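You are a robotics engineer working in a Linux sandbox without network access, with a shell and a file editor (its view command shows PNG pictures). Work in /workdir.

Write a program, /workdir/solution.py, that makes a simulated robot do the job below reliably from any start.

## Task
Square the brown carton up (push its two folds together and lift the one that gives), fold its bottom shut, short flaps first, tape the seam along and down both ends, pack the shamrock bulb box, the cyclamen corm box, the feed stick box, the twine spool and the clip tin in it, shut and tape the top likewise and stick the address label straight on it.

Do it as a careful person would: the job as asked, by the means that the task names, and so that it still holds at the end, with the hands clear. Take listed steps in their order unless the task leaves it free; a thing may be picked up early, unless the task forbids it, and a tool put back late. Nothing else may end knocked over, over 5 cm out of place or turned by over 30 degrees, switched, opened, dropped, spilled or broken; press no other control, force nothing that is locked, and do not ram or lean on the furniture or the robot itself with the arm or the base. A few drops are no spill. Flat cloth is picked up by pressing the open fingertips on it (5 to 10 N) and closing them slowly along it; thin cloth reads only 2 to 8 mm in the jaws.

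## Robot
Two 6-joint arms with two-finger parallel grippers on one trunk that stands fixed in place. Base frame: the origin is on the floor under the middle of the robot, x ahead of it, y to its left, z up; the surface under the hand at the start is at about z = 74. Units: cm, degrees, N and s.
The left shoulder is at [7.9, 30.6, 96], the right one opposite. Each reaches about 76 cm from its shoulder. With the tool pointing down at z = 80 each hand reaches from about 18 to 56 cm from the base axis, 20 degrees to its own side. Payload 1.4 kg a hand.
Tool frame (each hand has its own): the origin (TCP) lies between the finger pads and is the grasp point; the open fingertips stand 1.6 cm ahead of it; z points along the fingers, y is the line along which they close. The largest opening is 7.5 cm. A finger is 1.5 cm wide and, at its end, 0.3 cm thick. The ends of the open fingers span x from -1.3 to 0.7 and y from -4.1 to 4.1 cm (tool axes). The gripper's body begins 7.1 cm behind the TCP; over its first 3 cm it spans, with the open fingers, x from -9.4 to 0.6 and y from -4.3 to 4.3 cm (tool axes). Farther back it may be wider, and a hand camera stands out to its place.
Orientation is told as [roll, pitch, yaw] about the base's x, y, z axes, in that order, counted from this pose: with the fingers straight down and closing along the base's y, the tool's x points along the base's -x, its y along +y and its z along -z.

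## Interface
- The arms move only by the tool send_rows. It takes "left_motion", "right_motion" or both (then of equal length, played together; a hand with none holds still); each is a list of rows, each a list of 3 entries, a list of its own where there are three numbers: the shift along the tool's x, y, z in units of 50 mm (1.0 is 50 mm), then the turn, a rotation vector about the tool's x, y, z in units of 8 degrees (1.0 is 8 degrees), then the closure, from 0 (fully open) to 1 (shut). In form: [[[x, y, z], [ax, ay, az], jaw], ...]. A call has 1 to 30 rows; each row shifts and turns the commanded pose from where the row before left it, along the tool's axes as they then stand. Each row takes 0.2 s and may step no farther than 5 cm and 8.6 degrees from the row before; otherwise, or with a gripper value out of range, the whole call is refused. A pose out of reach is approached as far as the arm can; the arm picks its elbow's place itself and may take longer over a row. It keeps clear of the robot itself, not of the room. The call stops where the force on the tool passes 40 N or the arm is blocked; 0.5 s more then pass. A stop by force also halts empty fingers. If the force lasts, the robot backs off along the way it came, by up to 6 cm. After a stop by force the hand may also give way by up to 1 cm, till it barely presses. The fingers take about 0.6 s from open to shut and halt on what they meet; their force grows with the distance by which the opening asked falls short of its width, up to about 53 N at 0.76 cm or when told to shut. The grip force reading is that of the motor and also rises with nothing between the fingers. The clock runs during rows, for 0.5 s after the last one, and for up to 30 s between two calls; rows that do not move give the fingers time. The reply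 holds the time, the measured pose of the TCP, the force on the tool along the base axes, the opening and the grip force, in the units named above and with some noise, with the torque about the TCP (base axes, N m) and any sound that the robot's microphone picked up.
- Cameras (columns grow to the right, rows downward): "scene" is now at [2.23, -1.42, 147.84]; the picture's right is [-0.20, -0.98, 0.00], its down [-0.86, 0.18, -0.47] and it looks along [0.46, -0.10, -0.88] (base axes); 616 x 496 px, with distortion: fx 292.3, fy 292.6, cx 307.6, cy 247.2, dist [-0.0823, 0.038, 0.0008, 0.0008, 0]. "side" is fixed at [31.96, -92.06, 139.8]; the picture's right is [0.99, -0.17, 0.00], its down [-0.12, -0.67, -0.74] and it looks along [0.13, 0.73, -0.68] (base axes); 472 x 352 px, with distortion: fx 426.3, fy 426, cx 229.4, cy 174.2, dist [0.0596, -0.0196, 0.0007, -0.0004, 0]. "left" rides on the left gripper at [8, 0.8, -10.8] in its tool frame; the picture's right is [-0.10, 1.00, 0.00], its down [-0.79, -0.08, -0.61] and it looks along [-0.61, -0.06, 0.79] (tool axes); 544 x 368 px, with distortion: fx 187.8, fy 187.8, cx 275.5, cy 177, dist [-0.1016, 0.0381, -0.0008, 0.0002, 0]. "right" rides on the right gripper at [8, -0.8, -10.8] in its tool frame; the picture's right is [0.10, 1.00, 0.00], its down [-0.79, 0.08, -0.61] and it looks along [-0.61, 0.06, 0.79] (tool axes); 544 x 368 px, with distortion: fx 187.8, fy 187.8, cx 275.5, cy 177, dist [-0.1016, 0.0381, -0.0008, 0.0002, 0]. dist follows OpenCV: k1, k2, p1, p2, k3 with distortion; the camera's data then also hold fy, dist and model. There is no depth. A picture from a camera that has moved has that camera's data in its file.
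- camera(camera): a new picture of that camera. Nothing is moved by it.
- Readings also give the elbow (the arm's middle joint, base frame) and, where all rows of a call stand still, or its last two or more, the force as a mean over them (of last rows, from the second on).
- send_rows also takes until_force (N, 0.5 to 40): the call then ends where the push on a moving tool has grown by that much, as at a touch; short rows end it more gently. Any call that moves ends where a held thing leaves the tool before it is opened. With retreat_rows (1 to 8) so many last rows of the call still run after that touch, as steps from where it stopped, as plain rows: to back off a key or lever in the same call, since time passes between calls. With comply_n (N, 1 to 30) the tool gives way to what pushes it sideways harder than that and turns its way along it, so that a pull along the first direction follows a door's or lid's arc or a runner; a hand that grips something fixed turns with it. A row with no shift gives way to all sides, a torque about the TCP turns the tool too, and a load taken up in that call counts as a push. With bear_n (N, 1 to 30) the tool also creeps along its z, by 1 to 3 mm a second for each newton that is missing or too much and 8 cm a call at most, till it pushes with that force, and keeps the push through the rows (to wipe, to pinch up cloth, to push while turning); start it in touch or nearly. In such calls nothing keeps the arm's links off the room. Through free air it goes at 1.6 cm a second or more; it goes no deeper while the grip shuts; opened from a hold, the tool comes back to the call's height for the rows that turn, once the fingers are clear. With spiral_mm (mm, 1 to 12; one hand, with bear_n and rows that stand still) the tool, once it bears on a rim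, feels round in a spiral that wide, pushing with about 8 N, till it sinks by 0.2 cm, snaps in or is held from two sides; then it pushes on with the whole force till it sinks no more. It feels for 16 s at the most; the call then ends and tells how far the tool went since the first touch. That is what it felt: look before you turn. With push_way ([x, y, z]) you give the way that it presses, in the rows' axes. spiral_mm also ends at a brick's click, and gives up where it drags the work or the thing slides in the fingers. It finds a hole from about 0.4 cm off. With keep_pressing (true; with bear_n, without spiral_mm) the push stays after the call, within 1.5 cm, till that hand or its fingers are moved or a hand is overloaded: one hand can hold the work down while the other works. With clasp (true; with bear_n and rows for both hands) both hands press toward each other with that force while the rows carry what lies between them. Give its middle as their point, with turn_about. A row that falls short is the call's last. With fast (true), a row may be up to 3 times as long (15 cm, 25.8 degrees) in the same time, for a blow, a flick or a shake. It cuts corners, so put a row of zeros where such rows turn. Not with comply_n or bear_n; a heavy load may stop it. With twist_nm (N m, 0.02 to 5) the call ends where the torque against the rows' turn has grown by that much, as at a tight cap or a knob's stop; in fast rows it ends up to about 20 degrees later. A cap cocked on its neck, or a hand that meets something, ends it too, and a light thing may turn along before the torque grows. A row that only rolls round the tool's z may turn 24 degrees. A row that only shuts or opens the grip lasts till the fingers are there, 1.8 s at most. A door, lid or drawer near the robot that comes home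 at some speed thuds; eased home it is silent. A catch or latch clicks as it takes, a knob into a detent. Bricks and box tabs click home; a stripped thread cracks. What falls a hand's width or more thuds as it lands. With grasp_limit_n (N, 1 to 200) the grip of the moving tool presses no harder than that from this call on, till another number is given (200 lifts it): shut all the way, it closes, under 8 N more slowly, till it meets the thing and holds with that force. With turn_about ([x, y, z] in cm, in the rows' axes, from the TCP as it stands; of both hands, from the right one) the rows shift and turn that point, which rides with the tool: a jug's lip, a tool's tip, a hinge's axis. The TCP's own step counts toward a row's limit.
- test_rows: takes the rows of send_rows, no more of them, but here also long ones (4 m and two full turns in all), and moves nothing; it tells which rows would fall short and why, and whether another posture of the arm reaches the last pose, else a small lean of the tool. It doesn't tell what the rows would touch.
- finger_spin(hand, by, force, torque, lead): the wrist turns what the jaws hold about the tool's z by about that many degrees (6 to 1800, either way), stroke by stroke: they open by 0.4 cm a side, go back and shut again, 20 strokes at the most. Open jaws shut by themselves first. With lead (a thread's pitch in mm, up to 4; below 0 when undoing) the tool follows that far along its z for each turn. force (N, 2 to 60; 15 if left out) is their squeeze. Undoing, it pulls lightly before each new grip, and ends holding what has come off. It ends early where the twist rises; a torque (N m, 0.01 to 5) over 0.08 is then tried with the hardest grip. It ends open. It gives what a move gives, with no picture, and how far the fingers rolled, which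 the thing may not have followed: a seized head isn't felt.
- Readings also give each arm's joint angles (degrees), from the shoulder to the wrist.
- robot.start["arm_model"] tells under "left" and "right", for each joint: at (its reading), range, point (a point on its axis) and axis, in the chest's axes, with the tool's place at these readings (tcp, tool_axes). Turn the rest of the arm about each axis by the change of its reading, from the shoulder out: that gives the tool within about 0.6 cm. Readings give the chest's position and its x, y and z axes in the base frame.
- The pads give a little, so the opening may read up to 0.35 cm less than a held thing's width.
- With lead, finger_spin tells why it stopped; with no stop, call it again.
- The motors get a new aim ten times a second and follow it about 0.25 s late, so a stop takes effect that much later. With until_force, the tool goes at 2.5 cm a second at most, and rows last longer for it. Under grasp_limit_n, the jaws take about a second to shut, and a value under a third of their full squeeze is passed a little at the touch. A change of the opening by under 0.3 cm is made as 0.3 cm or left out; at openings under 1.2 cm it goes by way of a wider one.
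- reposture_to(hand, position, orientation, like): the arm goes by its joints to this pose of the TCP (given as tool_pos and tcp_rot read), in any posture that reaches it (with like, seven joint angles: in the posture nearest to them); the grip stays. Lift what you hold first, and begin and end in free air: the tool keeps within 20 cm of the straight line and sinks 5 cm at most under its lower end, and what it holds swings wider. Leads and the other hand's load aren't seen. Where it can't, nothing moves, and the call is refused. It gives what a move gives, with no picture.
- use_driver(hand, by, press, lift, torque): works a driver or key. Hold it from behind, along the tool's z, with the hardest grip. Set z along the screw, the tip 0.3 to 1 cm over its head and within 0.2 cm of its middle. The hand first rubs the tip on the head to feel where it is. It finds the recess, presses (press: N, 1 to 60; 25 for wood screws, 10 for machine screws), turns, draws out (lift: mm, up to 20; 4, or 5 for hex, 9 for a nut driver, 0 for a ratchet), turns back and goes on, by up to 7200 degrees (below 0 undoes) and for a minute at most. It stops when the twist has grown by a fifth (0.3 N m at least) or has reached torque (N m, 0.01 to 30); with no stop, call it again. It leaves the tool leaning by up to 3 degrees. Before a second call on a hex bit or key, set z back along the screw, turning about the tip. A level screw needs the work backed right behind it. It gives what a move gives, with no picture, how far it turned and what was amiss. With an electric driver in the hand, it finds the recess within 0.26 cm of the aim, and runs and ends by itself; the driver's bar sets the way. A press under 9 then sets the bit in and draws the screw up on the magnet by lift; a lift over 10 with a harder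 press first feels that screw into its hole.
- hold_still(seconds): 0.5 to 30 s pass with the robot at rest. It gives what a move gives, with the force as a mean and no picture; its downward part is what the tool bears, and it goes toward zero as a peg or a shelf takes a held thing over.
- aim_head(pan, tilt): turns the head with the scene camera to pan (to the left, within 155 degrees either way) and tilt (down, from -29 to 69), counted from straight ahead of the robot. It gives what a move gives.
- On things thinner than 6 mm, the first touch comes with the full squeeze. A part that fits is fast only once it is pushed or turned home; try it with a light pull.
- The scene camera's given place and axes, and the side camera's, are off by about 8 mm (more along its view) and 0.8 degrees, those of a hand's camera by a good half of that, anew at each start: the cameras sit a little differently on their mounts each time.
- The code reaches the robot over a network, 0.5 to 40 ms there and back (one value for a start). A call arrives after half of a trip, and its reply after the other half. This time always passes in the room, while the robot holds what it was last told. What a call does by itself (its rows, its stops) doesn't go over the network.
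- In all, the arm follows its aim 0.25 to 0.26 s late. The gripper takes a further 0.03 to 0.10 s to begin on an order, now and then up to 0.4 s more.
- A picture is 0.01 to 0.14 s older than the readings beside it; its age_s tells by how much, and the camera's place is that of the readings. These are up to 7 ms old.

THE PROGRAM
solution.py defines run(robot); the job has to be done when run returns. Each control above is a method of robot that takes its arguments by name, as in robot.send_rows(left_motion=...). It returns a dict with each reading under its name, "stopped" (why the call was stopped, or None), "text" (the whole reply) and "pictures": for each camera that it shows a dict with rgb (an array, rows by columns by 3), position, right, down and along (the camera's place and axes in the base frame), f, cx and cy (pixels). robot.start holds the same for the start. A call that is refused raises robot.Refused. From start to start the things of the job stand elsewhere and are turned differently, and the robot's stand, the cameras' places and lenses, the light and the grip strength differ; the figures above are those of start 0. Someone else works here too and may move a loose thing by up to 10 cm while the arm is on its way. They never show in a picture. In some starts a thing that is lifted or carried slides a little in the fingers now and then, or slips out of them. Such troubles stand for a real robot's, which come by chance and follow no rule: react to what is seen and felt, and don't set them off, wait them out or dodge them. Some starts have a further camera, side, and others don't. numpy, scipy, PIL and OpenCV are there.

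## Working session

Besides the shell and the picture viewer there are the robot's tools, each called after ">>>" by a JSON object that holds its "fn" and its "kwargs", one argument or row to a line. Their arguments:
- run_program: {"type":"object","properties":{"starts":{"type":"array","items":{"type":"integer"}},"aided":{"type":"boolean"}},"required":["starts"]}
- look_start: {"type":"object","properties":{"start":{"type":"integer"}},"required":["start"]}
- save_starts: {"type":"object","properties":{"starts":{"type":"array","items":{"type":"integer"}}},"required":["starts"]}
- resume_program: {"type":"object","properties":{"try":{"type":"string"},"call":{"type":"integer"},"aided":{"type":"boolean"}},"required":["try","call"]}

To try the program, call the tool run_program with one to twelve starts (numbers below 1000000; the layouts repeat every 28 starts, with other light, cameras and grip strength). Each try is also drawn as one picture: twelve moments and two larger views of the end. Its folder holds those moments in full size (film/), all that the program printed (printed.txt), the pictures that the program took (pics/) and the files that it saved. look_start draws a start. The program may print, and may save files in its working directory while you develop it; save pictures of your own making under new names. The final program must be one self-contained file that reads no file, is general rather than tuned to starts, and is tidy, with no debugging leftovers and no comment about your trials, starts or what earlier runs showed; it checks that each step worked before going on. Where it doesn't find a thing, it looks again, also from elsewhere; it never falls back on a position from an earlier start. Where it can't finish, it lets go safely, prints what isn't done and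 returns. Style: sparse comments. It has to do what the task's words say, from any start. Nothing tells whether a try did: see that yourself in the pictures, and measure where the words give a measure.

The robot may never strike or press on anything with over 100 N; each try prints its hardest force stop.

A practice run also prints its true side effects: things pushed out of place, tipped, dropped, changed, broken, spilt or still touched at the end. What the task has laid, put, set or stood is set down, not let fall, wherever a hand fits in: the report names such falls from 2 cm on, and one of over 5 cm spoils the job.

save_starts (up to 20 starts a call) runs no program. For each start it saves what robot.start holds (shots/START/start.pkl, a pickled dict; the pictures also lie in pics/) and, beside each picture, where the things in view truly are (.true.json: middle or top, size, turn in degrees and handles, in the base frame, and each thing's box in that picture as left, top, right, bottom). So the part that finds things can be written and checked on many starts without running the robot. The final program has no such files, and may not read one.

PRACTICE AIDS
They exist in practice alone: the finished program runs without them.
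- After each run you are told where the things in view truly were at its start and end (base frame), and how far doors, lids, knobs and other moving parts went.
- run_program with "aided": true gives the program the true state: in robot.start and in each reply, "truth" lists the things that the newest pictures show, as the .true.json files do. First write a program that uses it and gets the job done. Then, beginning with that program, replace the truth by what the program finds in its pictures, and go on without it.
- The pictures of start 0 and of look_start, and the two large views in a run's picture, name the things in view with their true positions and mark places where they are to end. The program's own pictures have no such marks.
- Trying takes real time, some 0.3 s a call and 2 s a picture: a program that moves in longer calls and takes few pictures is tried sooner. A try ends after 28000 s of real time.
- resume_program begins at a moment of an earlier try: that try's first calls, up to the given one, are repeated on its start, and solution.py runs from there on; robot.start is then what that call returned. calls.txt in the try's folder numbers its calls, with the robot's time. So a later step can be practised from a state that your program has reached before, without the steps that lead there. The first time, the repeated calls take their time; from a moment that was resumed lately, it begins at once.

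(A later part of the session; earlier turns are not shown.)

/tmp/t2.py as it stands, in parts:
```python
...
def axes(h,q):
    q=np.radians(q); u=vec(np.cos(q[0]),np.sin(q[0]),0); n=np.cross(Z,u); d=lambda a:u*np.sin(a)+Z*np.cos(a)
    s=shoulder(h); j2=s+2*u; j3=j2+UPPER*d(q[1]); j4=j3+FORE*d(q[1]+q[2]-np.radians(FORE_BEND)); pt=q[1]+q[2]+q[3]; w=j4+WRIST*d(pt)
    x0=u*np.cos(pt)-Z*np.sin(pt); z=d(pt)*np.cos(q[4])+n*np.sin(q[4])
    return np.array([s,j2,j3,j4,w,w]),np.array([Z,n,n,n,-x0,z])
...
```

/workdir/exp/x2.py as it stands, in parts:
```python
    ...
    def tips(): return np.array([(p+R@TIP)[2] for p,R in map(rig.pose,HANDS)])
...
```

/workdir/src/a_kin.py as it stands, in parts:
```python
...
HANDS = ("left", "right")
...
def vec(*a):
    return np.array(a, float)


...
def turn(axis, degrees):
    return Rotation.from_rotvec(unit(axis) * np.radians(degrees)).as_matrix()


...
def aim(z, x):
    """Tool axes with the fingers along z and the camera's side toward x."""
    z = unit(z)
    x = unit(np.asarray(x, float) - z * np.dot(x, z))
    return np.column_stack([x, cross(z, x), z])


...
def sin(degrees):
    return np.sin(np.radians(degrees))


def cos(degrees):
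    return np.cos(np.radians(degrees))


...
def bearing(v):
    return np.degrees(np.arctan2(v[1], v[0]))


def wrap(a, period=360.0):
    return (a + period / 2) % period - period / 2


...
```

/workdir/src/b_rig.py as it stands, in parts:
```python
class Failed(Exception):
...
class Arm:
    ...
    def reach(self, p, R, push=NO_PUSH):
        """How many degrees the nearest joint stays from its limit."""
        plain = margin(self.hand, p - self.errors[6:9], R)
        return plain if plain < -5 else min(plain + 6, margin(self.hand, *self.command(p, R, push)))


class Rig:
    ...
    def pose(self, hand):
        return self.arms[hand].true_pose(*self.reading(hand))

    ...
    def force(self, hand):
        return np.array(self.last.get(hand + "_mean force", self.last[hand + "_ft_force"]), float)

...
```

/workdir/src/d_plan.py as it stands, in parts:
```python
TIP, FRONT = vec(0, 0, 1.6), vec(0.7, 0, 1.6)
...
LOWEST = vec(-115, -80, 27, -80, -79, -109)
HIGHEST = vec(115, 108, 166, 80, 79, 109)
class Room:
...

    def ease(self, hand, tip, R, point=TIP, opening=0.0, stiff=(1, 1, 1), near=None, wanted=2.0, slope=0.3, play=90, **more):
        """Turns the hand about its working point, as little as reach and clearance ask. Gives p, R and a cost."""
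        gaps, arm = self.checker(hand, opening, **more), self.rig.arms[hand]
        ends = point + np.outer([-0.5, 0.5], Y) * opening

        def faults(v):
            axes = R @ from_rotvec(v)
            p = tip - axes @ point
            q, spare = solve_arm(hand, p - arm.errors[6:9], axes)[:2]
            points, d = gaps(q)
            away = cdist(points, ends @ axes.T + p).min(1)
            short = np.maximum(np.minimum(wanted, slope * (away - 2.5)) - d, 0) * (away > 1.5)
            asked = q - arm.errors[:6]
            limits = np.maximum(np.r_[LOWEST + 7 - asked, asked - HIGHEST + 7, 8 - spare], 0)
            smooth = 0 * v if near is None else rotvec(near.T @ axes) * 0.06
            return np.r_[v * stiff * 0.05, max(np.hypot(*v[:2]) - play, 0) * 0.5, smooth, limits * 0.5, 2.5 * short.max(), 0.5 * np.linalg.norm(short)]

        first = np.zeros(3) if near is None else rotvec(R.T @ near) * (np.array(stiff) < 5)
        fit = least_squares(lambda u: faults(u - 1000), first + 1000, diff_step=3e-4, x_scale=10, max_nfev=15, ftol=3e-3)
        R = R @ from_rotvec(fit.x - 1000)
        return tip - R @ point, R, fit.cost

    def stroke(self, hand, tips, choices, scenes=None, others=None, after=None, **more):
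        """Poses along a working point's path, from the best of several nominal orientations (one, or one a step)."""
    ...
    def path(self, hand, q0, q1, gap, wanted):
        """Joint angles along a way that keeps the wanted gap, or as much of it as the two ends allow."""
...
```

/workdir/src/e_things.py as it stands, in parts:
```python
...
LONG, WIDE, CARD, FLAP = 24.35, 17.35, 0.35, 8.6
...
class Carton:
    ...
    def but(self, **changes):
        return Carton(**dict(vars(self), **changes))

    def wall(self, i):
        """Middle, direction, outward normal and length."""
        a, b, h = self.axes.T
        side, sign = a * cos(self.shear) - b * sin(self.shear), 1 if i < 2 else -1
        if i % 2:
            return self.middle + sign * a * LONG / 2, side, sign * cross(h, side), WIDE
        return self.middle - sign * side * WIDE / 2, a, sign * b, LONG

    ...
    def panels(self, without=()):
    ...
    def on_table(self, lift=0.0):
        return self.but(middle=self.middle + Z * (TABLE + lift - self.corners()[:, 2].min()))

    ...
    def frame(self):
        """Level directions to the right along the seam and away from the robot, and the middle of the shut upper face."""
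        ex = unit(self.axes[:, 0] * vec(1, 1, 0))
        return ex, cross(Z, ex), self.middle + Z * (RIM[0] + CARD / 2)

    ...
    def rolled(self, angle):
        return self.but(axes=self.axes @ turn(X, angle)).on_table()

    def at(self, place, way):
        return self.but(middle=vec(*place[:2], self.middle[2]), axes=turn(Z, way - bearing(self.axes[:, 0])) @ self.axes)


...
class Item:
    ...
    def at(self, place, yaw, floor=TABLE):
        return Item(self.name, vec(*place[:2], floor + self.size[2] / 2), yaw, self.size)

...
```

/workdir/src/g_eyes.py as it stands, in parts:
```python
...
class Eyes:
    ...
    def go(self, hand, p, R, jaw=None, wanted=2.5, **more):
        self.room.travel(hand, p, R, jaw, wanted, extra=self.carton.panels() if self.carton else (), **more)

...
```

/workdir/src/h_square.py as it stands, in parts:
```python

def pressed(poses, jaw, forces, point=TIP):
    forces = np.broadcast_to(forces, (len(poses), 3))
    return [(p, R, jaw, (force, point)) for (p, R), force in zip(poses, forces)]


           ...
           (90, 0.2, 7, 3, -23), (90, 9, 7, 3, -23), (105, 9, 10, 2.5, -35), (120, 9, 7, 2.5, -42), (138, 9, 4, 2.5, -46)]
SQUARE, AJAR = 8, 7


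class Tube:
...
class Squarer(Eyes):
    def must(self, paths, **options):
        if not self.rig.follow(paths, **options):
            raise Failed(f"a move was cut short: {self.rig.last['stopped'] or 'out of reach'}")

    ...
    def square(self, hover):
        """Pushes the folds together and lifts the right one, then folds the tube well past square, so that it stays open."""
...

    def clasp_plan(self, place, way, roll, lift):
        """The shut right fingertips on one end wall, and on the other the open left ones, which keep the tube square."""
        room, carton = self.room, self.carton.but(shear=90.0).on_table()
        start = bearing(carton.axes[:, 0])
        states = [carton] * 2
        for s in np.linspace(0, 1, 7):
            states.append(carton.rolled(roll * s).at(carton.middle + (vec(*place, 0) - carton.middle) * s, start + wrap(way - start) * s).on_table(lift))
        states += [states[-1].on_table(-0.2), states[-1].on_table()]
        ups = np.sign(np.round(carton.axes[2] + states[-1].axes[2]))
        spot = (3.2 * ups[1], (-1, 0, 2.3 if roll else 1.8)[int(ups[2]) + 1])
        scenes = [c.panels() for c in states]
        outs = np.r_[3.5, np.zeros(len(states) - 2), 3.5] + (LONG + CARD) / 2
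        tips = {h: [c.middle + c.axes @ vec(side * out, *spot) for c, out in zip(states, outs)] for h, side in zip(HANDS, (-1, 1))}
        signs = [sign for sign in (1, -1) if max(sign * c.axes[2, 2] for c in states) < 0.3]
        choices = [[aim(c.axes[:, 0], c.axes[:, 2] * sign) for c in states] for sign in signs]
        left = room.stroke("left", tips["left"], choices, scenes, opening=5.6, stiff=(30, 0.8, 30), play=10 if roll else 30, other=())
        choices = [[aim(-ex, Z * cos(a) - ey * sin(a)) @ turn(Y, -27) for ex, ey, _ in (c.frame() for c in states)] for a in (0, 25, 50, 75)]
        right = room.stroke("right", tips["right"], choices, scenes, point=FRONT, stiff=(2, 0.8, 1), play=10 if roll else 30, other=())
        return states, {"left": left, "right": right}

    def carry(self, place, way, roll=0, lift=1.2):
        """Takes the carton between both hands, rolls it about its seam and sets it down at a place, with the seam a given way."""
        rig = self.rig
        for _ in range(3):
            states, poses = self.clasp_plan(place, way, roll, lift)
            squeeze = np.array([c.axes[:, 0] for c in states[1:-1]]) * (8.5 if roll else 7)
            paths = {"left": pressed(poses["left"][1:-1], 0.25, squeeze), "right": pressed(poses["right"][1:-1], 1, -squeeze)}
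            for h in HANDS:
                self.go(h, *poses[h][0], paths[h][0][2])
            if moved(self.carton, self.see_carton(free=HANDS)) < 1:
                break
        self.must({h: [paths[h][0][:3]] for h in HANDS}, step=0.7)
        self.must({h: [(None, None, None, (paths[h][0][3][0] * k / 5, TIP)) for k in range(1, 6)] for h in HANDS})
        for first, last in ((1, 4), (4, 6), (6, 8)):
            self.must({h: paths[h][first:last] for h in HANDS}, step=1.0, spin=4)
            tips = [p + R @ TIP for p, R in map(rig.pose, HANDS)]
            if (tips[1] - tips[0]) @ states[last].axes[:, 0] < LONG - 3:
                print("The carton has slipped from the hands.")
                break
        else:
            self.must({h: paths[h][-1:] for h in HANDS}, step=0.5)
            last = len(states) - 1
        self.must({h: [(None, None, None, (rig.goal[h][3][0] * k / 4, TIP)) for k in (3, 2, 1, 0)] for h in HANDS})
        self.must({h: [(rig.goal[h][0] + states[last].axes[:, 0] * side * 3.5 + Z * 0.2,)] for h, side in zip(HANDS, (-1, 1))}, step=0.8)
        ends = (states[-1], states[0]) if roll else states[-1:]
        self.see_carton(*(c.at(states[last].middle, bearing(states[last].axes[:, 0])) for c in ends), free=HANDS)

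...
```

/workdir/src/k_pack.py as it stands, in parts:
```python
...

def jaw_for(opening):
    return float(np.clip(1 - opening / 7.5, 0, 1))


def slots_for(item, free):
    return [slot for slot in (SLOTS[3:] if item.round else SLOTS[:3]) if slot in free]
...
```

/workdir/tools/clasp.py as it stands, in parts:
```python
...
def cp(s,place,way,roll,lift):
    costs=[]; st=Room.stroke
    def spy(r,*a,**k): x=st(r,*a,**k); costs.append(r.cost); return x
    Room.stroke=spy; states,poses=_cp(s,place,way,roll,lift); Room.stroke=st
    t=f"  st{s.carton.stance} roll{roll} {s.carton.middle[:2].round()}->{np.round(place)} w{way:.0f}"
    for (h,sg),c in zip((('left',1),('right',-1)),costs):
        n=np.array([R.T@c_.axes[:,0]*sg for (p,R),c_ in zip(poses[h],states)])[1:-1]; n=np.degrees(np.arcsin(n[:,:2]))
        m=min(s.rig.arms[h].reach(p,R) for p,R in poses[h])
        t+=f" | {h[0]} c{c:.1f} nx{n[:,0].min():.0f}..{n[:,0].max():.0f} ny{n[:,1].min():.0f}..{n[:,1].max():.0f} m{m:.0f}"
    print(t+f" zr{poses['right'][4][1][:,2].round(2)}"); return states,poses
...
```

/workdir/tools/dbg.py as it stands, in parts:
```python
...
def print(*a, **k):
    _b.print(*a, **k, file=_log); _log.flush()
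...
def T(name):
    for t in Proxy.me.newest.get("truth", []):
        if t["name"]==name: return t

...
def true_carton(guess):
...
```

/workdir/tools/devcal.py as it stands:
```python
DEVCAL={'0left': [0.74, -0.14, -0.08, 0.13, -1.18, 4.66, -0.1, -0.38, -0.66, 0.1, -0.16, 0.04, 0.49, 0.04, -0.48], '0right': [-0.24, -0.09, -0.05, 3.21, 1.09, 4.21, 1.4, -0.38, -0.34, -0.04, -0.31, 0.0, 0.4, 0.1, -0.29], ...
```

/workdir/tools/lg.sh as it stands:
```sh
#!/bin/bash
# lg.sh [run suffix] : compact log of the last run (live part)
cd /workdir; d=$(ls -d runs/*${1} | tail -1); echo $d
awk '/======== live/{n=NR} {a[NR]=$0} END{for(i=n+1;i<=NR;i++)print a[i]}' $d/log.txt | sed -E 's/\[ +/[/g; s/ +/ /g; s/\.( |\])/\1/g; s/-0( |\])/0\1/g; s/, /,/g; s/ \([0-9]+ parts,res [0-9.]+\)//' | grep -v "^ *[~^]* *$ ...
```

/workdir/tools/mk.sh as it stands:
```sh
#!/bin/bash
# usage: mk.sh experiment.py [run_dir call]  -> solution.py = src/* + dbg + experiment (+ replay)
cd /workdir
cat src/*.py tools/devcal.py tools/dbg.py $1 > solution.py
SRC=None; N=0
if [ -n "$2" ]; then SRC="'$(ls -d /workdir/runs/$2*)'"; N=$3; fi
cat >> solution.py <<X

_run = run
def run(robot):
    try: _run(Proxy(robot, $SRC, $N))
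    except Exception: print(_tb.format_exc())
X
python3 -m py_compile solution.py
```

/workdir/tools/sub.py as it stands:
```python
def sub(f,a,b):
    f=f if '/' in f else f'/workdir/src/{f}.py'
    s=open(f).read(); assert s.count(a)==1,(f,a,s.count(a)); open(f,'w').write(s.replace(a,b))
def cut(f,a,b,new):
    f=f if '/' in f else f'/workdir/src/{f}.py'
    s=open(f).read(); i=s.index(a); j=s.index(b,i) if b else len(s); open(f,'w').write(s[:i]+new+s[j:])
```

```bash
cd /workdir && grep -n "def true_carton" -A22 tools/dbg.py | cut -c1-220; cp exp/job.py exp/x2.py; cat >> exp/x2.py <<'E'
_carry=Squarer.carry
def _c(self,place,way,roll=0,lift=1.2):
    if not roll: return _carry(self,place,way,roll,lift)
    rig,room=self.rig,self.room; S=dict(left=1,right=-1); J=dict(left=.25,right=1)
    def rel():
        c=true_carton(self.carton); return np.array([(p+R@TIP-c.middle)@c.axes for p,R in map(rig.pose,HANDS)])[:,1:]
    def probe(tl,th,ph,sp,jr):
        c=true_carton(self.carton).but(shear=90.); self.carton=c; ex,ey,_=c.frame(); J['right']=jr
        Rs=dict(left=aim(ex,ey)@turn(Y,tl),right=aim(-ex,Z*cos(ph)-ey*sin(ph))@turn(Y,-th)@turn(Z,sp))
        P={k:(c.middle+c.axes@vec(-S[k]*12.5,-2.6,-1)-Rs[k]@TIP,Rs[k]) for k in HANDS}
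        m=[round(rig.arms[h].reach(*P[h])) for h in HANDS]
        out=f"@ way{bearing(ex):.0f} tl{tl} th{th} ph{ph} sp{sp} j{jr} m{m}"
        if min(m)<2: print(out); return
        for k in HANDS: self.go(k,P[k][0]-ex*S[k]*2.5,P[k][1],J[k],1)
        self.must({h:[P[h]]+[(None,None,None,(ex*S[h]*8*k/3,TIP)) for k in range(1,4)] for h in HANDS},step=.7)
        out+=f" n{[(rig.pose(h)[1].T@ex*S[h])[:2].round(2).tolist() for h in HANDS]}"; a=rel()
        for tag,d in (('down',-Z*1.6),('up',Z*1.8),('sway',ey*1.8),('back',0*Z)):
            self.must({h:[(P[h][0]+d,),()] for h in HANDS},step=.5); b=rel(); out+=f" {tag}{np.linalg.norm(b-a,axis=1).round(1)}"; a=b
        out+=f" Fy{[round(rig.force(h)[1]) for h in HANDS]}"
        self.must({h:[(None,None,None,(ex*S[h]*8*k/3,TIP)) for k in (2,1,0)]+[(P[h][0]-ex*S[h]*2.5,)] for h in HANDS},step=.7)
        print(out)
    for a in [(0,27,25,0,1),(0,27,60,0,1),(0,32,80,0,1),(0,36,25,0,1),(0,22,25,0,1),(-25,27,60,0,1),(20,27,60,0,1),(0,27,25,0,.25),(0,27,60,0,.25)]: probe(*a)
    _carry(self,vec(46,-17),-112,0,0)
    for a in [(-20,10,25,0,1),(-20,10,25,0,.25),(-20,10,25,90,1),(-20,20,25,0,1)]: probe(*a)
    raise Failed('end')
Squarer.carry=_c
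E
tools/mk.sh exp/x2.py 091 102
```

```text
95:def true_carton(guess):
96-    obs=[];a=guess.shear;fl=guess.flaps.copy();W=('front','right','back','left')
97-    for t in Proxy.me.newest.get("truth", []):
98-        w=t['name'].split()
99-        if t['name']=='brown carton': obs.append((None,0,t['centre']))
100-        elif 'carton' in w and w[-1]=='wall':
101-            obs.append((None,W.index(w[2]),t['centre'])); a=180-t['now'] if w[2]=='back' else t['now']
102-        elif 'carton' in w and w[-1]=='flap':
103-            e=int(w[3]=='top'); fl[e,W.index(w[2])]=t['now']; obs.append((e,W.index(w[2]),t['pivot']))
104-    def make(x): return Carton(guess.middle+x[:3],from_rotvec(x[3:6])@guess.axes,a,fl)
105-    def f(x):
106-        c=make(x); return np.r_[np.concatenate([(c.wall(i)[0] if e is None else c.flap(e,i)[0])-p for e,i,p in obs]),x*.002]
107-    r=least_squares(f,np.zeros(6)); c=make(r.x)
108-    print(f"     carton {c.middle.round(1)} moved{r.x[:3].round(1)} turned{r.x[3:].round(0)} shear {a:.0f} flaps {fl.round().astype(int).tolist()} ({len(obs)} parts, res {np.abs(r.fun).max():.1f})")
109-    return c
110-
111-TABLES={0:(30,-95),4:(30,-75),12:(35,-90)}
112-def room_true(rig,start):
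113-    room=Room(rig); x,y=TABLES[start]; tr={t['name']:t for t in rig.robot.start['truth']}
114-    room.boxes['table']=Box((x+35,y+60,70),np.eye(3),(70,120,8))
115-    room.boxes['poster']=Box((x+50,y+55,90),np.eye(3),(16,60,34))
116-    for k,t in tr.items():
117-        if k.endswith(('box','spool','tin')): room.boxes['item '+k]=Box(t['centre'],turn(Z,t['yaw']),t['size'])
```

>>> {"fn": "resume_program", "kwargs": {
  "try": "091_start4",
  "call": 102,
  "aided": true
}}

```text
start 4: the program ran to its end; ended at 271 s after 12 calls; force stops 0; side effects: none; picture: runs/092_start4/film.png
truly, at the start (base frame, cm): brown carton middle [49.5, -6.5, 74.2], turned -90.0 degrees; shamrock bulb box middle [50.2, 33.1, 76.0], turned 86.0 degrees; brown carton inside top [45.0, -6.5, 82.8], turned -90.0 degrees; cyclamen corm box middle [58.4, 27.0, 76.0], turned 121.0 degrees; feed stick box middle [41.2, 25.3, 75.2], turned 130.0 degrees; twine spool middle [69.4, 27.5, 75.9], turned 145.0 degrees; clip tin middle [39.6, 13.8, 75.5], turned -174.0 degrees; address label middle [59.0, 14.0, 81.5], turned -90.0 degrees; brown carton front bottom flap middle [40.1, -6.5, 74.2], turned to 0.0 degrees (shut 90.0, open 0.0); brown carton left bottom flap middle [40.5, -3.0, 74.9], turned to 0.0 degrees (shut 90.0, open 0.0); brown carton back bottom flap middle [40.1, -23.5, 75.2], turned to 0.0 degrees (shut 90.0, open 0.0); brown carton left wall middle [49.5, -3.0, 74.9], turned to 2.0 degrees (shut 90.0, open 0.0); brown carton right bottom flap middle [40.5, -27.0, 74.5], turned to -0.0 degrees (shut 90.0, open 0.0); brown carton back wall middle [49.5, -23.5, 75.2], turned to 178.0 degrees (shut 90.0, open 0.0); spider plantlet middle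 [49.9, 73.3, 79.8], turned 90.0 degrees; brown carton right wall middle [49.5, -27.0, 74.5], turned to 2.0 degrees (shut 90.0, open 0.0)
truly, at the end (base frame, cm): brown carton middle [46.9, -17.0, 74.2], turned -108.0 degrees; shamrock bulb box middle [50.2, 33.1, 76.0], turned 86.0 degrees; cyclamen corm box middle [58.4, 27.0, 76.0], turned 121.0 degrees; feed stick box middle [41.2, 25.3, 75.2], turned 130.0 degrees; twine spool middle [69.4, 27.5, 75.9], turned 145.0 degrees; clip tin middle [33.6, 18.4, 75.5], turned 6.0 degrees; address label middle [59.0, 14.0, 81.5], turned -90.0 degrees; brown carton left wall middle [50.6, -5.6, 82.9], turned to 89.1 degrees (shut 90.0, open 0.0); brown carton right wall middle [43.1, -28.8, 82.9], turned to 89.1 degrees (shut 90.0, open 0.0); brown carton right bottom flap middle [34.5, -26.0, 82.8], turned to -0.0 degrees (shut 90.0, open 0.0); brown carton left bottom flap middle [42.1, -2.8, 82.9], turned to 0.0 degrees (shut 90.0, open 0.0); brown carton left top flap middle [59.1, -8.4, 82.9], turned to 1.3 degrees (shut 90.0, open 0.0); brown carton right top flap middle [51.6, -31.5, 82.8], turned to -0.0 degrees (shut 90.0, open 0.0); brown carton back wall middle [46.8, -17.3, 91.5], turned to 90.9 degrees (shut 90.0, open 0.0); brown carton back bottom flap middle [37.9, -14.4, 91.5], turned to 0.0 degrees (shut 90.0, open 0.0); label feeder middle [61.6, 14.0, 77.7], turned -90.0 degrees
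truly, parts that move: brown carton front bottom flap turns from 90 (shut) to 0 (open) degrees: 0 at the start, 0 to 0.3 on the way, 0.3 at the end; brown carton left bottom flap turns from 90 (shut) to 0 (open) degrees: 0 at the start, 0 to 0 on the way, 0 at the end; brown carton back bottom flap turns from 90 (shut) to 0 (open) degrees: 0 at the start, 0 to 0 on the way, 0 at the end; brown carton left wall turns from 90 (shut) to 0 (open) degrees: 2 at the start, 2 to 89.8 on the way, 89.1 at the end; brown carton right bottom flap turns from 90 (shut) to 0 (open) degrees: -0 at the start, -0 to -0 on the way, -0 at the end; brown carton back wall turns from 90 (shut) to 0 (open) degrees: 178 at the start, 90.2 to 178 on the way, 90.9 at the end; brown carton right wall turns from 90 (shut) to 0 (open) degrees: 2 at the start, 2 to 89.8 on the way, 89.1 at the end; brown carton right top flap turns from 90 (shut) to 0 (open) degrees: -0 at the start, -0 to -0 on the way, -0 at the end
```

```bash
cd /workdir && grep -h "^@\|Failed\|Error" runs/092*/log.txt | cut -c1-190
```

```text
@ way-89 tl0 th27 ph25 sp0 j1 m[-2, 19]
@ way-89 tl0 th27 ph60 sp0 j1 m[-2, 12]
@ way-89 tl0 th32 ph80 sp0 j1 m[-2, 6]
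@ way-89 tl0 th36 ph25 sp0 j1 m[-2, 31]
@ way-89 tl0 th22 ph25 sp0 j1 m[-2, 7]
@ way-89 tl-25 th27 ph60 sp0 j1 m[-67, 12]
@ way-89 tl20 th27 ph60 sp0 j1 m[-9, 12]
@ way-89 tl0 th27 ph25 sp0 j0.25 m[-2, 19]
@ way-89 tl0 th27 ph60 sp0 j0.25 m[-2, 12]
@ way-108 tl-20 th10 ph25 sp0 j1 m[-85, 9]
@ way-108 tl-20 th10 ph25 sp0 j0.25 m[-85, 9]
@ way-108 tl-20 th10 ph25 sp90 j1 m[-85, -5]
@ way-108 tl-20 th20 ph25 sp0 j1 m[-85, 16]
    raise Failed('end')
<run_path>.Failed: end
```

```bash
cd /workdir && python3 - <<'E'
import sys; sys.path.insert(0,'tools')
from sub import *
f='/workdir/exp/x2.py'
sub(f,"        m=[round(","        P['left']=room.ease('left',c.middle+c.axes@vec(-12.5,-2.6,-1),Rs['left'],opening=5.6,stiff=(30,.8,30),other=(),extra=c.panels())[:2]\n        m=[round(")
sub(f,"(-25,27,60,0,1),(20,27,60,0,1),","")
sub(f,"[(-20,10,25,0,1),(-20,10,25,0,.25),(-20,10,25,90,1),(-20,20,25,0,1)]","[(0,10,25,0,1),(0,10,25,0,.25),(0,20,25,0,1),(0,20,25,60,1),(0,20,25,-60,1)]")
E
tools/mk.sh exp/x2.py 091 102
```

```text
(no output)
```

>>> {"fn": "resume_program", "kwargs": {
  "try": "091_start4",
  "call": 102,
  "aided": true
}}

```text
start 4: the program ran to its end; ended at 389 s after 69 calls; force stops 0; side effects: none; picture: runs/093_start4/film.png
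truly, at the start (base frame, cm): brown carton middle [49.5, -6.5, 74.2], turned -90.0 degrees; shamrock bulb box middle [50.2, 33.1, 76.0], turned 86.0 degrees; brown carton inside top [45.0, -6.5, 82.8], turned -90.0 degrees; cyclamen corm box middle [58.4, 27.0, 76.0], turned 121.0 degrees; feed stick box middle [41.2, 25.3, 75.2], turned 130.0 degrees; twine spool middle [69.4, 27.5, 75.9], turned 145.0 degrees; clip tin middle [39.6, 13.8, 75.5], turned -174.0 degrees; address label middle [59.0, 14.0, 81.5], turned -90.0 degrees; brown carton front bottom flap middle [40.1, -6.5, 74.2], turned to 0.0 degrees (shut 90.0, open 0.0); brown carton left bottom flap middle [40.5, -3.0, 74.9], turned to 0.0 degrees (shut 90.0, open 0.0); brown carton back bottom flap middle [40.1, -23.5, 75.2], turned to 0.0 degrees (shut 90.0, open 0.0); brown carton left wall middle [49.5, -3.0, 74.9], turned to 2.0 degrees (shut 90.0, open 0.0); brown carton right bottom flap middle [40.5, -27.0, 74.5], turned to -0.0 degrees (shut 90.0, open 0.0); brown carton back wall middle [49.5, -23.5, 75.2], turned to 178.0 degrees (shut 90.0, open 0.0); spider plantlet middle [49.9, 73.3, 79.8], turned 90.0 degrees; brown carton right wall middle [49.5, -27.0, 74.5], turned to 2.0 degrees (shut 90.0, open 0.0)
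truly, at the end (base frame, cm): brown carton middle [47.3, -16.7, 74.2], turned -111.0 degrees; shamrock bulb box middle [50.2, 33.1, 76.0], turned 86.0 degrees; cyclamen corm box middle [58.4, 27.0, 76.0], turned 121.0 degrees; feed stick box middle [41.2, 25.3, 75.2], turned 130.0 degrees; twine spool middle [69.4, 27.5, 75.9], turned 145.0 degrees; clip tin middle [33.6, 18.4, 75.5], turned 6.0 degrees; address label middle [59.0, 14.0, 81.5], turned -90.0 degrees; brown carton left wall middle [51.5, -5.6, 82.9], turned to 87.4 degrees (shut 90.0, open 0.0); brown carton right wall middle [42.9, -28.4, 82.9], turned to 87.4 degrees (shut 90.0, open 0.0); brown carton left bottom flap middle [43.1, -2.4, 82.9], turned to 0.0 degrees (shut 90.0, open 0.0); brown carton right bottom flap middle [34.4, -25.2, 82.8], turned to -0.0 degrees (shut 90.0, open 0.0); brown carton left top flap middle [59.8, -8.9, 82.9], turned to 1.2 degrees (shut 90.0, open 0.0); brown carton right top flap middle [51.3, -31.6, 82.8], turned to -0.0 degrees (shut 90.0, open 0.0); brown carton back wall middle [47.0, -17.4, 91.5], turned to 92.6 degrees (shut 90.0, open 0.0); brown carton back bottom flap middle [38.3, -14.0, 91.5], turned to 0.0 degrees (shut 90.0, open 0.0); label feeder middle [61.6, 14.0, 77.7], turned -90.0 degrees
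truly, parts that move: brown carton front bottom flap turns from 90 (shut) to 0 (open) degrees: 0 at the start, 0 to 0 on the way, 0 at the end; brown carton left bottom flap turns from 90 (shut) to 0 (open) degrees: 0 at the start, 0 to 0 on the way, 0 at the end; brown carton back bottom flap turns from 90 (shut) to 0 (open) degrees: 0 at the start, 0 to 0 on the way, 0 at the end; brown carton left wall turns from 90 (shut) to 0 (open) degrees: 2 at the start, 2 to 88.6 on the way, 87.4 at the end; brown carton right bottom flap turns from 90 (shut) to 0 (open) degrees: -0 at the start, -0 to -0 on the way, -0 at the end; brown carton back wall turns from 90 (shut) to 0 (open) degrees: 178 at the start, 91.4 to 178 on the way, 92.6 at the end; brown carton right wall turns from 90 (shut) to 0 (open) degrees: 2 at the start, 2 to 88.6 on the way, 87.4 at the end; brown carton left top flap turns from 90 (shut) to 0 (open) degrees: 1.3 at the start, 1.2 to 1.3 on the way, 1.2 at the end
```

```bash
cd /workdir && grep -h "^@\|Failed\|Error" runs/093*/log.txt | cut -c1-190
```

```text
@ way-89 tl0 th27 ph25 sp0 j1 m[11, 19] n[[0.11, 0.03], [0.45, -0.0]] down[0.2 1.4] up[0.2 2.3] sway[0.  0.9] back[0.1 0.2] Fy[6, -7]
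@ way-91 tl0 th27 ph60 sp0 j1 m[11, 11] n[[0.07, 0.04], [0.46, 0.0]] down[0.2 0.1] up[0.2 0. ] sway[0.1 0.1] back[0.  0.1] Fy[8, -7]
@ way-93 tl0 th32 ph80 sp0 j1 m[11, 11] n[[0.01, 0.04], [0.53, 0.0]] down[0.2 0.7] up[0.2 0. ] sway[0.1 0. ] back[0.1 0.1] Fy[7, -8]
@ way-95 tl0 th36 ph25 sp0 j1 m[11, 30] n[[-0.04, 0.03], [0.58, -0.01]] down[0.2 1.3] up[0.2 1.9] sway[0.1 0.8] back[0.1 0.4] Fy[9, -9]
@ way-93 tl0 th22 ph25 sp0 j1 m[11, 19] n[[-0.02, 0.03], [0.38, -0.0]] down[0.3 1.3] up[0.2 2.1] sway[0.1 0.9] back[0.  0.8] Fy[8, -8]
@ way-92 tl0 th27 ph25 sp0 j0.25 m[11, 23] n[[-0.02, 0.03], [0.45, -0.0]] down[0.2 1.3] up[0.2 2. ] sway[0.  0.8] back[0.1 0.6] Fy[8, -8]
@ way-91 tl0 th27 ph60 sp0 j0.25 m[11, 13] n[[-0.03, 0.03], [0.45, -0.01]] down[0.1 0.1] up[0.1 0.1] sway[0.  0.1] back[0.1 0.1] Fy[8, -7]
@ way-111 tl0 th10 ph25 sp0 j1 m[-22, 8]
@ way-111 tl0 th10 ph25 sp0 j0.25 m[-22, 8]
@ way-111 tl0 th20 ph25 sp0 j1 m[-22, 16]
@ way-111 tl0 th20 ph25 sp60 j1 m[-22, -14]
@ way-111 tl0 th20 ph25 sp-60 j1 m[-22, 17]
    raise Failed('end')
<run_path>.Failed: end
```

```bash
cd /workdir && python3 - <<'E'
import sys; sys.path.insert(0,'tools')
from sub import *
cut('h_square','        choices = [[aim(-ex, Z * cos(a)','        return states, {"left"','''        # Level fingers hold best on a wall.
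        for rises, play in (((22, 10), 10), ((40, 65, 90), 30)):
            choices = [[aim(-ex, Z * sin(a) - ey * cos(a)) @ turn(Y, -27) for ex, ey, _ in (c.frame() for c in states)] for a in rises]
            right = room.stroke("right", tips["right"], choices, scenes, point=FRONT, stiff=(3, 0.8, 1), play=play, other=())
            if roll or room.cost < 5:
                break
''')
sub('/workdir/tools/clasp.py',"(('left',1),('right',-1)),costs)","(('left',1),('right',-1)),(costs[0],costs[-1]))")
sub('/workdir/tools/clasp.py',"m{m:.0f}\"","m{m:.0f} dn{max(-R[2,2] for p,R in poses[h]):.2f}\"")
sub('/workdir/tools/clasp.py',"""t+f" zr{poses['right'][4][1][:,2].round(2)}\"""","t")
E
export OMP_NUM_THREADS=1; (python3 tools/clasp.py "[4,13]" > /tmp/a.txt 2>&1 & python3 tools/clasp.py "[20]" >/tmp/b.txt 2>&1; wait); cat /tmp/a.txt /tmp/b.txt; tools/mk.sh exp/job.py 091 102
```

```text
4 [ 47. -17.] [ 43.5 -17. ] [ 41. -17.] [  51.51  -60.59 -100.  ]
  st0 roll0 [ 50. -14.]->[ 47. -17.] w-92 | l c3.1 nx3..4 ny1..1 m12 dn0.03 | r c0.1 nx36..37 ny1..2 m15 dn0.29
  st0 roll-90 [ 47. -17.]->[ 47. -17.] w-92 | l c3.1 nx-12..5 ny-1..1 m12 dn0.20 | r c0.1 nx37..37 ny-0..1 m15 dn0.29
  st-1 roll0 [ 47. -17.]->[ 44. -17.] w-80 | l c0.0 nx-6..-1 ny-0..0 m15 dn0.14 | r c0.3 nx36..37 ny1..2 m15 dn0.30
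  st-1 roll0 [ 44. -17.]->[ 44. -17.] w-47 | l c0.1 nx-8..-2 ny-0..0 m15 dn0.17 | r c1.1 nx32..59 ny-5..-0 m14 dn0.52
  st-1 roll0 [ 44. -17.]->[ 47. -17.] w-92 | l c0.1 nx-8..-1 ny-0..-0 m15 dn0.17 | r c1.1 nx25..59 ny0..4 m14 dn0.50
  st-1 roll90 [ 47. -17.]->[ 47. -17.] w-92 | l c3.1 nx-12..5 ny-1..1 m12 dn0.21 | r c0.1 nx37..37 ny-0..1 m15 dn0.29
  st0 roll90 [ 47. -17.]->[ 43. -17.] w-92 | l c2.8 nx-16..3 ny-1..-0 m15 dn0.28 | r c0.3 nx35..37 ny1..3 m15 dn0.30
  st1 roll0 [ 43. -17.]->[ 41. -17.] w-80 | l c0.3 nx-21..-20 ny-0..0 m26 dn0.36 | r c0.5 nx19..30 ny5..9 m15 dn0.26
  st1 roll0 [ 41. -17.]->[ 44. -17.] w-47 | l c0.3 nx-20..-16 ny-0..0 m15 dn0.35 | r c0.6 nx36..57 ny-2..4 m11 dn0.53
     flag/where costr 22
13 [ 47. -27.] [ 41. -17.] [ 41. -25.] [  46.13  -70.55 -112.  ]
  st0 roll0 [ 45. -36.]->[ 47. -27.] w-99 | l c0.0 nx0..0 ny0..0 m18 dn0.00 | r c0.5 nx29..37 ny-0..4 m14 dn0.30
  st0 roll-90 [ 47. -27.]->[ 47. -27.] w-99 | l c2.0 nx-17..0 ny-1..0 m17 dn0.29 | r c0.4 nx36..36 ny2..3 m15 dn0.30
  st-1 roll0 [ 47. -27.]->[ 41. -17.] w-80 | l c1.3 nx-4..7 ny-1..0 m15 dn0.08 | r c0.3 nx35..36 ny1..3 m15 dn0.30
  st-1 roll0 [ 41. -17.]->[ 41. -17.] w-49 | l c0.1 nx-9..-3 ny-0..0 m15 dn0.18 | r c0.5 nx32..57 ny-3..-0 m14 dn0.53
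  st-1 roll0 [ 41. -17.]->[ 47. -27.] w-99 | l c1.2 nx-9..0 ny-1..0 m15 dn0.18 | r c0.5 nx27..57 ny-0..3 m14 dn0.52
  st-1 roll90 [ 47. -27.]->[ 47. -27.] w-99 | l c2.2 nx-12..-1 ny-1..0 m16 dn0.21 | r c0.4 nx36..36 ny2..3 m15 dn0.30
  st0 roll90 [ 47. -27.]->[ 43. -25.] w-97 | l c10.2 nx-16..10 ny-2..0 m21 dn0.28 | r c0.3 nx35..36 ny2..3 m15 dn0.30
  st1 roll0 [ 43. -25.]->[ 41. -25.] w-80 | l c0.3 nx-21..-20 ny-0..0 m28 dn0.36 | r c0.7 nx24..39 ny2..7 m13 dn0.30
  st1 roll0 [ 41. -25.]->[ 41. -17.] w-49 | l c0.3 nx-20..-17 ny-0..0 m15 dn0.35 | r c0.4 nx39..53 ny-2..2 m15 dn0.53
     flag/where costl 65; flag/where costr 21; flag/where hitl feeder l 1.1; flag/where hitl feeder 1.0
20 [ 44. -28.] [ 41. -28.] [ 41. -28.] [  44.13  -70.55 -112.  ]
  st0 roll0 [ 44. -40.]->[ 44. -28.] w-100 | l c0.2 nx-8..0 ny-0..0 m13 dn0.01 | r c0.2 nx29..51 ny-0..1 m15 dn0.53
  st0 roll-90 [ 44. -28.]->[ 44. -28.] w-100 | l c1.4 nx-17..-0 ny-0..0 m13 dn0.30 | r c0.4 nx28..36 ny3..4 m15 dn0.30
  st-1 roll0 [ 44. -28.]->[ 41. -28.] w-80 | l c0.1 nx-16..-1 ny-0..0 m15 dn0.27 | r c4.0 nx35..45 ny-5..3 m11 dn0.33
  st-1 roll0 [ 41. -28.]->[ 41. -28.] w-56 | l c0.0 nx-3..-1 ny-0..0 m15 dn0.09 | r c3.3 nx46..62 ny-7..-0 m12 dn0.53
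  st-1 roll0 [ 41. -28.]->[ 44. -28.] w-100 | l c0.1 nx-17..-0 ny-0..0 m15 dn0.29 | r c3.0 nx28..63 ny-1..4 m12 dn0.52
  st-1 roll90 [ 44. -28.]->[ 44. -28.] w-100 | l c1.3 nx-17..-2 ny-0..0 m13 dn0.29 | r c0.4 nx36..36 ny2..3 m15 dn0.30
  st0 roll90 [ 44. -28.]->[ 43. -28.] w-100 | l c10.7 nx-16..11 ny-2..-0 m22 dn0.28 | r c0.3 nx28..36 ny2..4 m15 dn0.30
  st1 roll0 [ 43. -28.]->[ 41. -28.] w-80 | l c0.9 nx-28..-20 ny-0..0 m30 dn0.46 | r c2.8 nx25..42 ny2..6 m14 dn0.34
  st1 roll0 [ 41. -28.]->[ 41. -28.] w-56 | l c0.4 nx-21..-20 ny-0..0 m31 dn0.36 | r c1.6 nx42..59 ny-15..-0 m13 dn0.58
     flag/where costr 46; flag/where hitl feeder 1.0; flag/where hitl feeder l 1.1; flag/where hitr gun hand 0.7
```

```bash
cd /workdir && python3 - <<'E'
import sys; sys.path.insert(0,'tools')
from sub import *
sub('d_plan',"wanted=2.0, slope=0.3, play=90, **more):","wanted=2.0, play=90, slack=7, dip=90, **more):")
sub('d_plan',"slope * (away","0.3 * (away")
sub('d_plan',"np.r_[LOWEST + 7 - asked, asked - HIGHEST + 7, 8 - spare], 0)","np.r_[LOWEST + slack - asked, asked - HIGHEST + slack, 8 - spare, -57 * (axes[2, 2] + sin(dip))], 0)")
cut('h_square','    def clasp_plan','    def carry','''    def clasp_plan(self, place, way, roll, lift):
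        """The shut right fingertips on one end wall, and on the other the open left ones, which turn the carton and keep it square.
        Fingers hold on a wall only while they are nearly level."""
        room, carton = self.room, self.carton.but(shear=90.0).on_table()
        start = bearing(carton.axes[:, 0])
        states = [carton] * 2
        for s in np.linspace(0, 1, 7):
            states.append(carton.rolled(roll * s).at(carton.middle + (vec(*place, 0) - carton.middle) * s, start + wrap(way - start) * s).on_table(lift))
        states += [states[-1].on_table(-0.2), states[-1].on_table()]
        ups = np.sign(np.round(carton.axes[2] + states[-1].axes[2]))
        spot = (3.8 * ups[1], 1.5 * ups[2])
        scenes = [c.panels() for c in states]
        outs = np.r_[3.5, np.zeros(len(states) - 2), 3.5] + (LONG + CARD) / 2
        tips = {h: [c.middle + c.axes @ vec(side * out, *spot) for c, out in zip(states, outs)] for h, side in zip(HANDS, (-1, 1))}
        sides = [side for side in (Z, -Z, Y, -Y)[:4 if carton.flaps[0].min() > 80 else 2] if max(c.axes[2] @ side for c in states) < 0.3]
        choices = [[aim(c.axes[:, 0], c.axes @ side) for c in states] for side in sides]
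        left = room.stroke("left", tips["left"], choices, scenes, opening=CLASP, stiff=(30, 0.8, 30), play=15 if roll else 30, slack=2, dip=9, other=())
        for rises, more in (((22, 10), dict(play=10, dip=10)), ((40, 65, 90), dict(play=30))):
            choices = [[aim(-ex, Z * sin(a) - ey * cos(a)) @ turn(Y, -27) for ex, ey, _ in (c.frame() for c in states)] for a in rises]
            right = room.stroke("right", tips["right"], choices, scenes, point=FRONT, stiff=(3, 0.8, 1), slack=0, other=(), **more)
            if roll or room.cost < 8:
                break
        return states, {"left": left, "right": right}

''')
sub('h_square','SQUARE, AJAR = 8, 7\n','SQUARE, AJAR = 8, 7\nCLASP = 5.2\n')
sub('h_square','pressed(poses["left"][1:-1], 0.25, squeeze)','pressed(poses["left"][1:-1], jaw_for(CLASP), squeeze)')
sub('k_pack','''def jaw_for(opening):
    return float(np.clip(1 - opening / 7.5, 0, 1))


''','')
sub('h_square','def pressed(','''def jaw_for(opening):
    return float(np.clip(1 - opening / 7.5, 0, 1))


def pressed(''')
E
export OMP_NUM_THREADS=1; (python3 tools/clasp.py "[4,13]" > /tmp/a.txt 2>&1 & python3 tools/clasp.py "[20]" >/tmp/b.txt 2>&1; wait); cat /tmp/a.txt /tmp/b.txt; tools/mk.sh exp/job.py 091 102
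```

```text
4 [ 47. -17.] [ 43.5 -17. ] [ 41. -17.] [  51.51  -60.59 -100.  ]
  st0 roll0 [ 50. -14.]->[ 47. -17.] w-92 | l c0.1 nx3..7 ny0..0 m9 dn0.01 | r c0.0 nx32..34 ny0..0 m9 dn0.14
  st0 roll-90 [ 47. -17.]->[ 47. -17.] w-92 | l c2.6 nx-2..8 ny0..0 m8 dn0.03 | r c0.0 nx28..30 ny-0..2 m9 dn0.18
  st-1 roll0 [ 47. -17.]->[ 44. -17.] w-80 | l c0.0 nx-1..-0 ny-0..0 m10 dn0.03 | r c0.0 nx29..33 ny-1..-0 m8 dn0.18
  st-1 roll0 [ 44. -17.]->[ 44. -17.] w-47 | l c0.0 nx-5..-1 ny-0..0 m10 dn0.12 | r c0.8 nx30..58 ny-4..-0 m7 dn0.51
  st-1 roll0 [ 44. -17.]->[ 47. -17.] w-92 | l c0.1 nx-5..-0 ny-0..0 m10 dn0.12 | r c1.2 nx23..57 ny1..17 m7 dn0.48
  st-1 roll90 [ 47. -17.]->[ 47. -17.] w-92 | l c0.2 nx-0..0 ny-0..0 m11 dn0.00 | r c0.0 nx28..31 ny-1..0 m9 dn0.18
  st0 roll90 [ 47. -17.]->[ 43. -17.] w-92 | l c3.7 nx-17..1 ny-0..-0 m12 dn0.30 | r c0.1 nx27..31 ny-1..5 m9 dn0.18
  st1 roll0 [ 43. -17.]->[ 41. -17.] w-80 | l c2.0 nx-21..1 ny-0..-0 m9 dn0.02 | r c0.2 nx30..36 ny2..4 m9 dn0.18
  st1 roll0 [ 41. -17.]->[ 44. -17.] w-47 | l c9.5 nx-18..-13 ny-1..0 m8 dn0.30 | r c0.6 nx34..55 ny-2..6 m8 dn0.52
     flag/where hitl feeder l 0.8; flag/where costr 21
13 [ 47. -27.] [ 41. -17.] [ 41. -25.] [  46.13  -70.55 -112.  ]
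  st0 roll0 [ 45. -36.]->[ 47. -27.] w-99 | l c0.0 nx0..0 ny0..0 m18 dn0.00 | r c0.2 nx28..36 ny-2..0 m8 dn0.20
  st0 roll-90 [ 47. -27.]->[ 47. -27.] w-99 | l c2.4 nx-16..0 ny-1..0 m16 dn0.27 | r c0.0 nx26..29 ny-0..1 m8 dn0.18
  st-1 roll0 [ 47. -27.]->[ 41. -17.] w-80 | l c0.6 nx-9..0 ny-1..0 m10 dn0.15 | r c0.0 nx28..31 ny-1..-0 m8 dn0.18
  st-1 roll0 [ 41. -17.]->[ 41. -17.] w-49 | l c0.0 nx-6..-1 ny-0..0 m10 dn0.13 | r c0.4 nx30..55 ny-2..-0 m8 dn0.52
  st-1 roll0 [ 41. -17.]->[ 47. -27.] w-99 | l c0.3 nx-12..-1 ny-0..0 m10 dn0.21 | r c0.4 nx26..55 ny0..3 m8 dn0.52
  st-1 roll90 [ 47. -27.]->[ 47. -27.] w-99 | l c0.2 nx-2..3 ny-0..-0 m8 dn0.03 | r c0.0 nx26..27 ny-0..1 m8 dn0.18
  st0 roll90 [ 47. -27.]->[ 43. -25.] w-97 | l c6.6 nx-9..10 ny-2..2 m6 dn0.16 | r c0.0 nx27..29 ny-0..5 m8 dn0.18
  st1 roll0 [ 43. -25.]->[ 41. -25.] w-80 | l c2.0 nx-12..23 ny-0..-0 m9 dn0.01 | r c0.7 nx29..39 ny2..4 m7 dn0.23
  st1 roll0 [ 41. -25.]->[ 41. -17.] w-49 | l c9.6 nx-18..-14 ny-0..0 m8 dn0.30 | r c0.3 nx40..51 ny-2..3 m8 dn0.53
     flag/where costl 65; flag/where costr 21; flag/where hitl feeder 0.3; flag/where reachr 4.2; flag/where hitl feeder l 1.0
20 [ 44. -28.] [ 41. -28.] [ 41. -28.] [  44.13  -70.55 -112.  ]
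  st0 roll0 [ 44. -40.]->[ 44. -28.] w-100 | l c0.0 nx-8..0 ny0..0 m11 dn0.00 | r c0.2 nx28..49 ny-0..1 m8 dn0.51
  st0 roll-90 [ 44. -28.]->[ 44. -28.] w-100 | l c1.2 nx-16..-0 ny-0..0 m13 dn0.27 | r c0.0 nx27..30 ny-0..-0 m8 dn0.18
  st-1 roll0 [ 44. -28.]->[ 41. -28.] w-80 | l c2.4 nx-10..2 ny-1..0 m13 dn0.17 | r c3.9 nx29..44 ny-7..-0 m6 dn0.25
  st-1 roll0 [ 41. -28.]->[ 41. -28.] w-56 | l c0.0 nx-0..-0 ny0..0 m10 dn0.05 | r c2.1 nx43..61 ny-6..-0 m7 dn0.53
  st-1 roll0 [ 41. -28.]->[ 44. -28.] w-100 | l c0.3 nx-24..12 ny-0..0 m8 dn0.01 | r c1.9 nx27..61 ny-5..2 m7 dn0.53
  st-1 roll90 [ 44. -28.]->[ 44. -28.] w-100 | l c1.0 nx-15..-1 ny-0..0 m13 dn0.26 | r c0.0 nx28..29 ny-0..-0 m8 dn0.18
  st0 roll90 [ 44. -28.]->[ 43. -28.] w-100 | l c7.7 nx-18..15 ny-2..-0 m22 dn0.30 | r c0.0 nx28..29 ny-0..5 m8 dn0.18
  st1 roll0 [ 43. -28.]->[ 41. -28.] w-80 | l c14.2 nx-18..-16 ny-0..0 m26 dn0.31 | r c3.0 nx30..42 ny2..6 m7 dn0.25
  st1 roll0 [ 41. -28.]->[ 41. -28.] w-56 | l c4.2 nx-31..-4 ny-1..-0 m5 dn0.04 | r c1.1 nx43..57 ny-10..1 m7 dn0.60
     flag/where costr 47; flag/where hitl feeder l 0.9; flag/where reachr 4.4; flag/where hitl feeder 0.3; flag/where costl 14; flag/where hitr gun hand 0.9
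```

>>> {"fn": "resume_program", "kwargs": {
  "try": "091_start4",
  "call": 102,
  "aided": true
}}

```text
start 4: the program ran to its end; ended at 266 s after 6 calls; force stops 0; side effects: parcel right is still touched; parcel left is still touched; picture: runs/094_start4/film.png
truly, at the start (base frame, cm): brown carton middle [49.5, -6.5, 74.2], turned -90.0 degrees; shamrock bulb box middle [50.2, 33.1, 76.0], turned 86.0 degrees; brown carton inside top [45.0, -6.5, 82.8], turned -90.0 degrees; cyclamen corm box middle [58.4, 27.0, 76.0], turned 121.0 degrees; feed stick box middle [41.2, 25.3, 75.2], turned 130.0 degrees; twine spool middle [69.4, 27.5, 75.9], turned 145.0 degrees; clip tin middle [39.6, 13.8, 75.5], turned -174.0 degrees; address label middle [59.0, 14.0, 81.5], turned -90.0 degrees; brown carton front bottom flap middle [40.1, -6.5, 74.2], turned to 0.0 degrees (shut 90.0, open 0.0); brown carton left bottom flap middle [40.5, -3.0, 74.9], turned to 0.0 degrees (shut 90.0, open 0.0); brown carton back bottom flap middle [40.1, -23.5, 75.2], turned to 0.0 degrees (shut 90.0, open 0.0); brown carton left wall middle [49.5, -3.0, 74.9], turned to 2.0 degrees (shut 90.0, open 0.0); brown carton right bottom flap middle [40.5, -27.0, 74.5], turned to -0.0 degrees (shut 90.0, open 0.0); brown carton back wall middle [49.5, -23.5, 75.2], turned to 178.0 degrees (shut 90.0, open 0.0); spider plantlet middle [49.9, 73.3, 79.8], turned 90.0 degrees; brown carton right wall middle [49.5, -27.0, 74.5], turned to 2.0 degrees (shut 90.0, open 0.0)
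truly, at the end (base frame, cm): brown carton middle [50.6, -20.6, 75.1], turned -90.0 degrees; shamrock bulb box middle [50.2, 33.1, 76.0], turned 86.0 degrees; cyclamen corm box middle [58.4, 27.0, 76.0], turned 121.0 degrees; feed stick box middle [41.2, 25.3, 75.2], turned 130.0 degrees; twine spool middle [69.4, 27.5, 75.9], turned 145.0 degrees; clip tin middle [33.6, 18.4, 75.5], turned 6.0 degrees; address label middle [59.0, 14.0, 81.5], turned -90.0 degrees; brown carton left wall middle [50.7, -6.4, 84.4], turned to 108.6 degrees (shut 90.0, open 0.0); brown carton left top flap middle [59.7, -6.5, 84.4], turned to 1.3 degrees (shut 90.0, open 0.0); brown carton right wall middle [50.5, -30.6, 82.7], turned to 108.6 degrees (shut 90.0, open 0.0); brown carton left bottom flap middle [41.7, -6.3, 84.4], turned to 0.0 degrees (shut 90.0, open 0.0); brown carton right top flap middle [59.5, -30.7, 82.6], turned to -0.0 degrees (shut 90.0, open 0.0); brown carton back wall middle [50.6, -16.4, 91.9], turned to 71.4 degrees (shut 90.0, open 0.0); brown carton right bottom flap middle [41.5, -30.6, 82.6], turned to -0.0 degrees (shut 90.0, open 0.0); brown carton back top flap middle [60.0, -16.5, 91.9], turned to 0.1 degrees (shut 90.0, open 0.0); brown carton back bottom flap middle [41.2, -16.3, 91.9], turned to 0.0 degrees (shut 90.0, open 0.0)
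truly, parts that move: brown carton front bottom flap turns from 90 (shut) to 0 (open) degrees: 0 at the start, 0 to 0 on the way, 0 at the end; brown carton left bottom flap turns from 90 (shut) to 0 (open) degrees: 0 at the start, 0 to 0 on the way, 0 at the end; brown carton back bottom flap turns from 90 (shut) to 0 (open) degrees: 0 at the start, 0 to 0 on the way, 0 at the end; brown carton left wall turns from 90 (shut) to 0 (open) degrees: 2 at the start, 2 to 108.7 on the way, 108.6 at the end; brown carton right bottom flap turns from 90 (shut) to 0 (open) degrees: -0 at the start, -0 to -0 on the way, -0 at the end; brown carton back wall turns from 90 (shut) to 0 (open) degrees: 178 at the start, 71.3 to 178 on the way, 71.4 at the end; brown carton right wall turns from 90 (shut) to 0 (open) degrees: 2 at the start, 2 to 108.7 on the way, 108.6 at the end; brown carton left top flap turns from 90 (shut) to 0 (open) degrees: 1.3 at the start, 1.3 to 1.3 on the way, 1.3 at the end
```

```bash
cd /workdir && W=150 tools/lg.sh | grep -v " go<" | grep "SEE\|STEP\|>>\|carton\|Fail\|Error\|line" | cut -c1-150 | tail -60
```

```text
#102 SEE carry<bring carton [46.9 -17.2 82.9] way -89.2 shear 90 fits 0.78/0.03
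 carton [46.9 -16.8 82.9] moved[0 0.4 0 ] turned[0 0 0] shear 88 flaps [[0,0,0,0],[0,0,0,1]]
#105 SEE carry<stand carton [46.9 -17.2 82.9] way -89.2 shear 90 fits 0.76/0.03
 carton [46.9 -16.8 82.9] moved[-0.1 0.4 0 ] turned[0 0 0] shear 88 flaps [[0,0,0,0],[0,0,0,1]]
 >> #108 stopped in row 10 (left hand): the arm was blocked (hand on something outside); the commanded pose is now the measured one the left wrist lea
 File "solution.py",line 2160,in run
 File "solution.py",line 2155,in run
 File "solution.py",line 1879,in fold_bottom
 File "solution.py",line 1875,in stand
 File "solution.py",line 1327,in carry
 File "solution.py",line 1159,in must
 raise Failed(f"a move was cut short: {self.rig.last['stopped'] or 'out of reach'}")
<run_path>.Failed: a move was cut short: stopped in row 10 (left hand): the arm was blocked (hand on something outside); the commanded pose is now the
```

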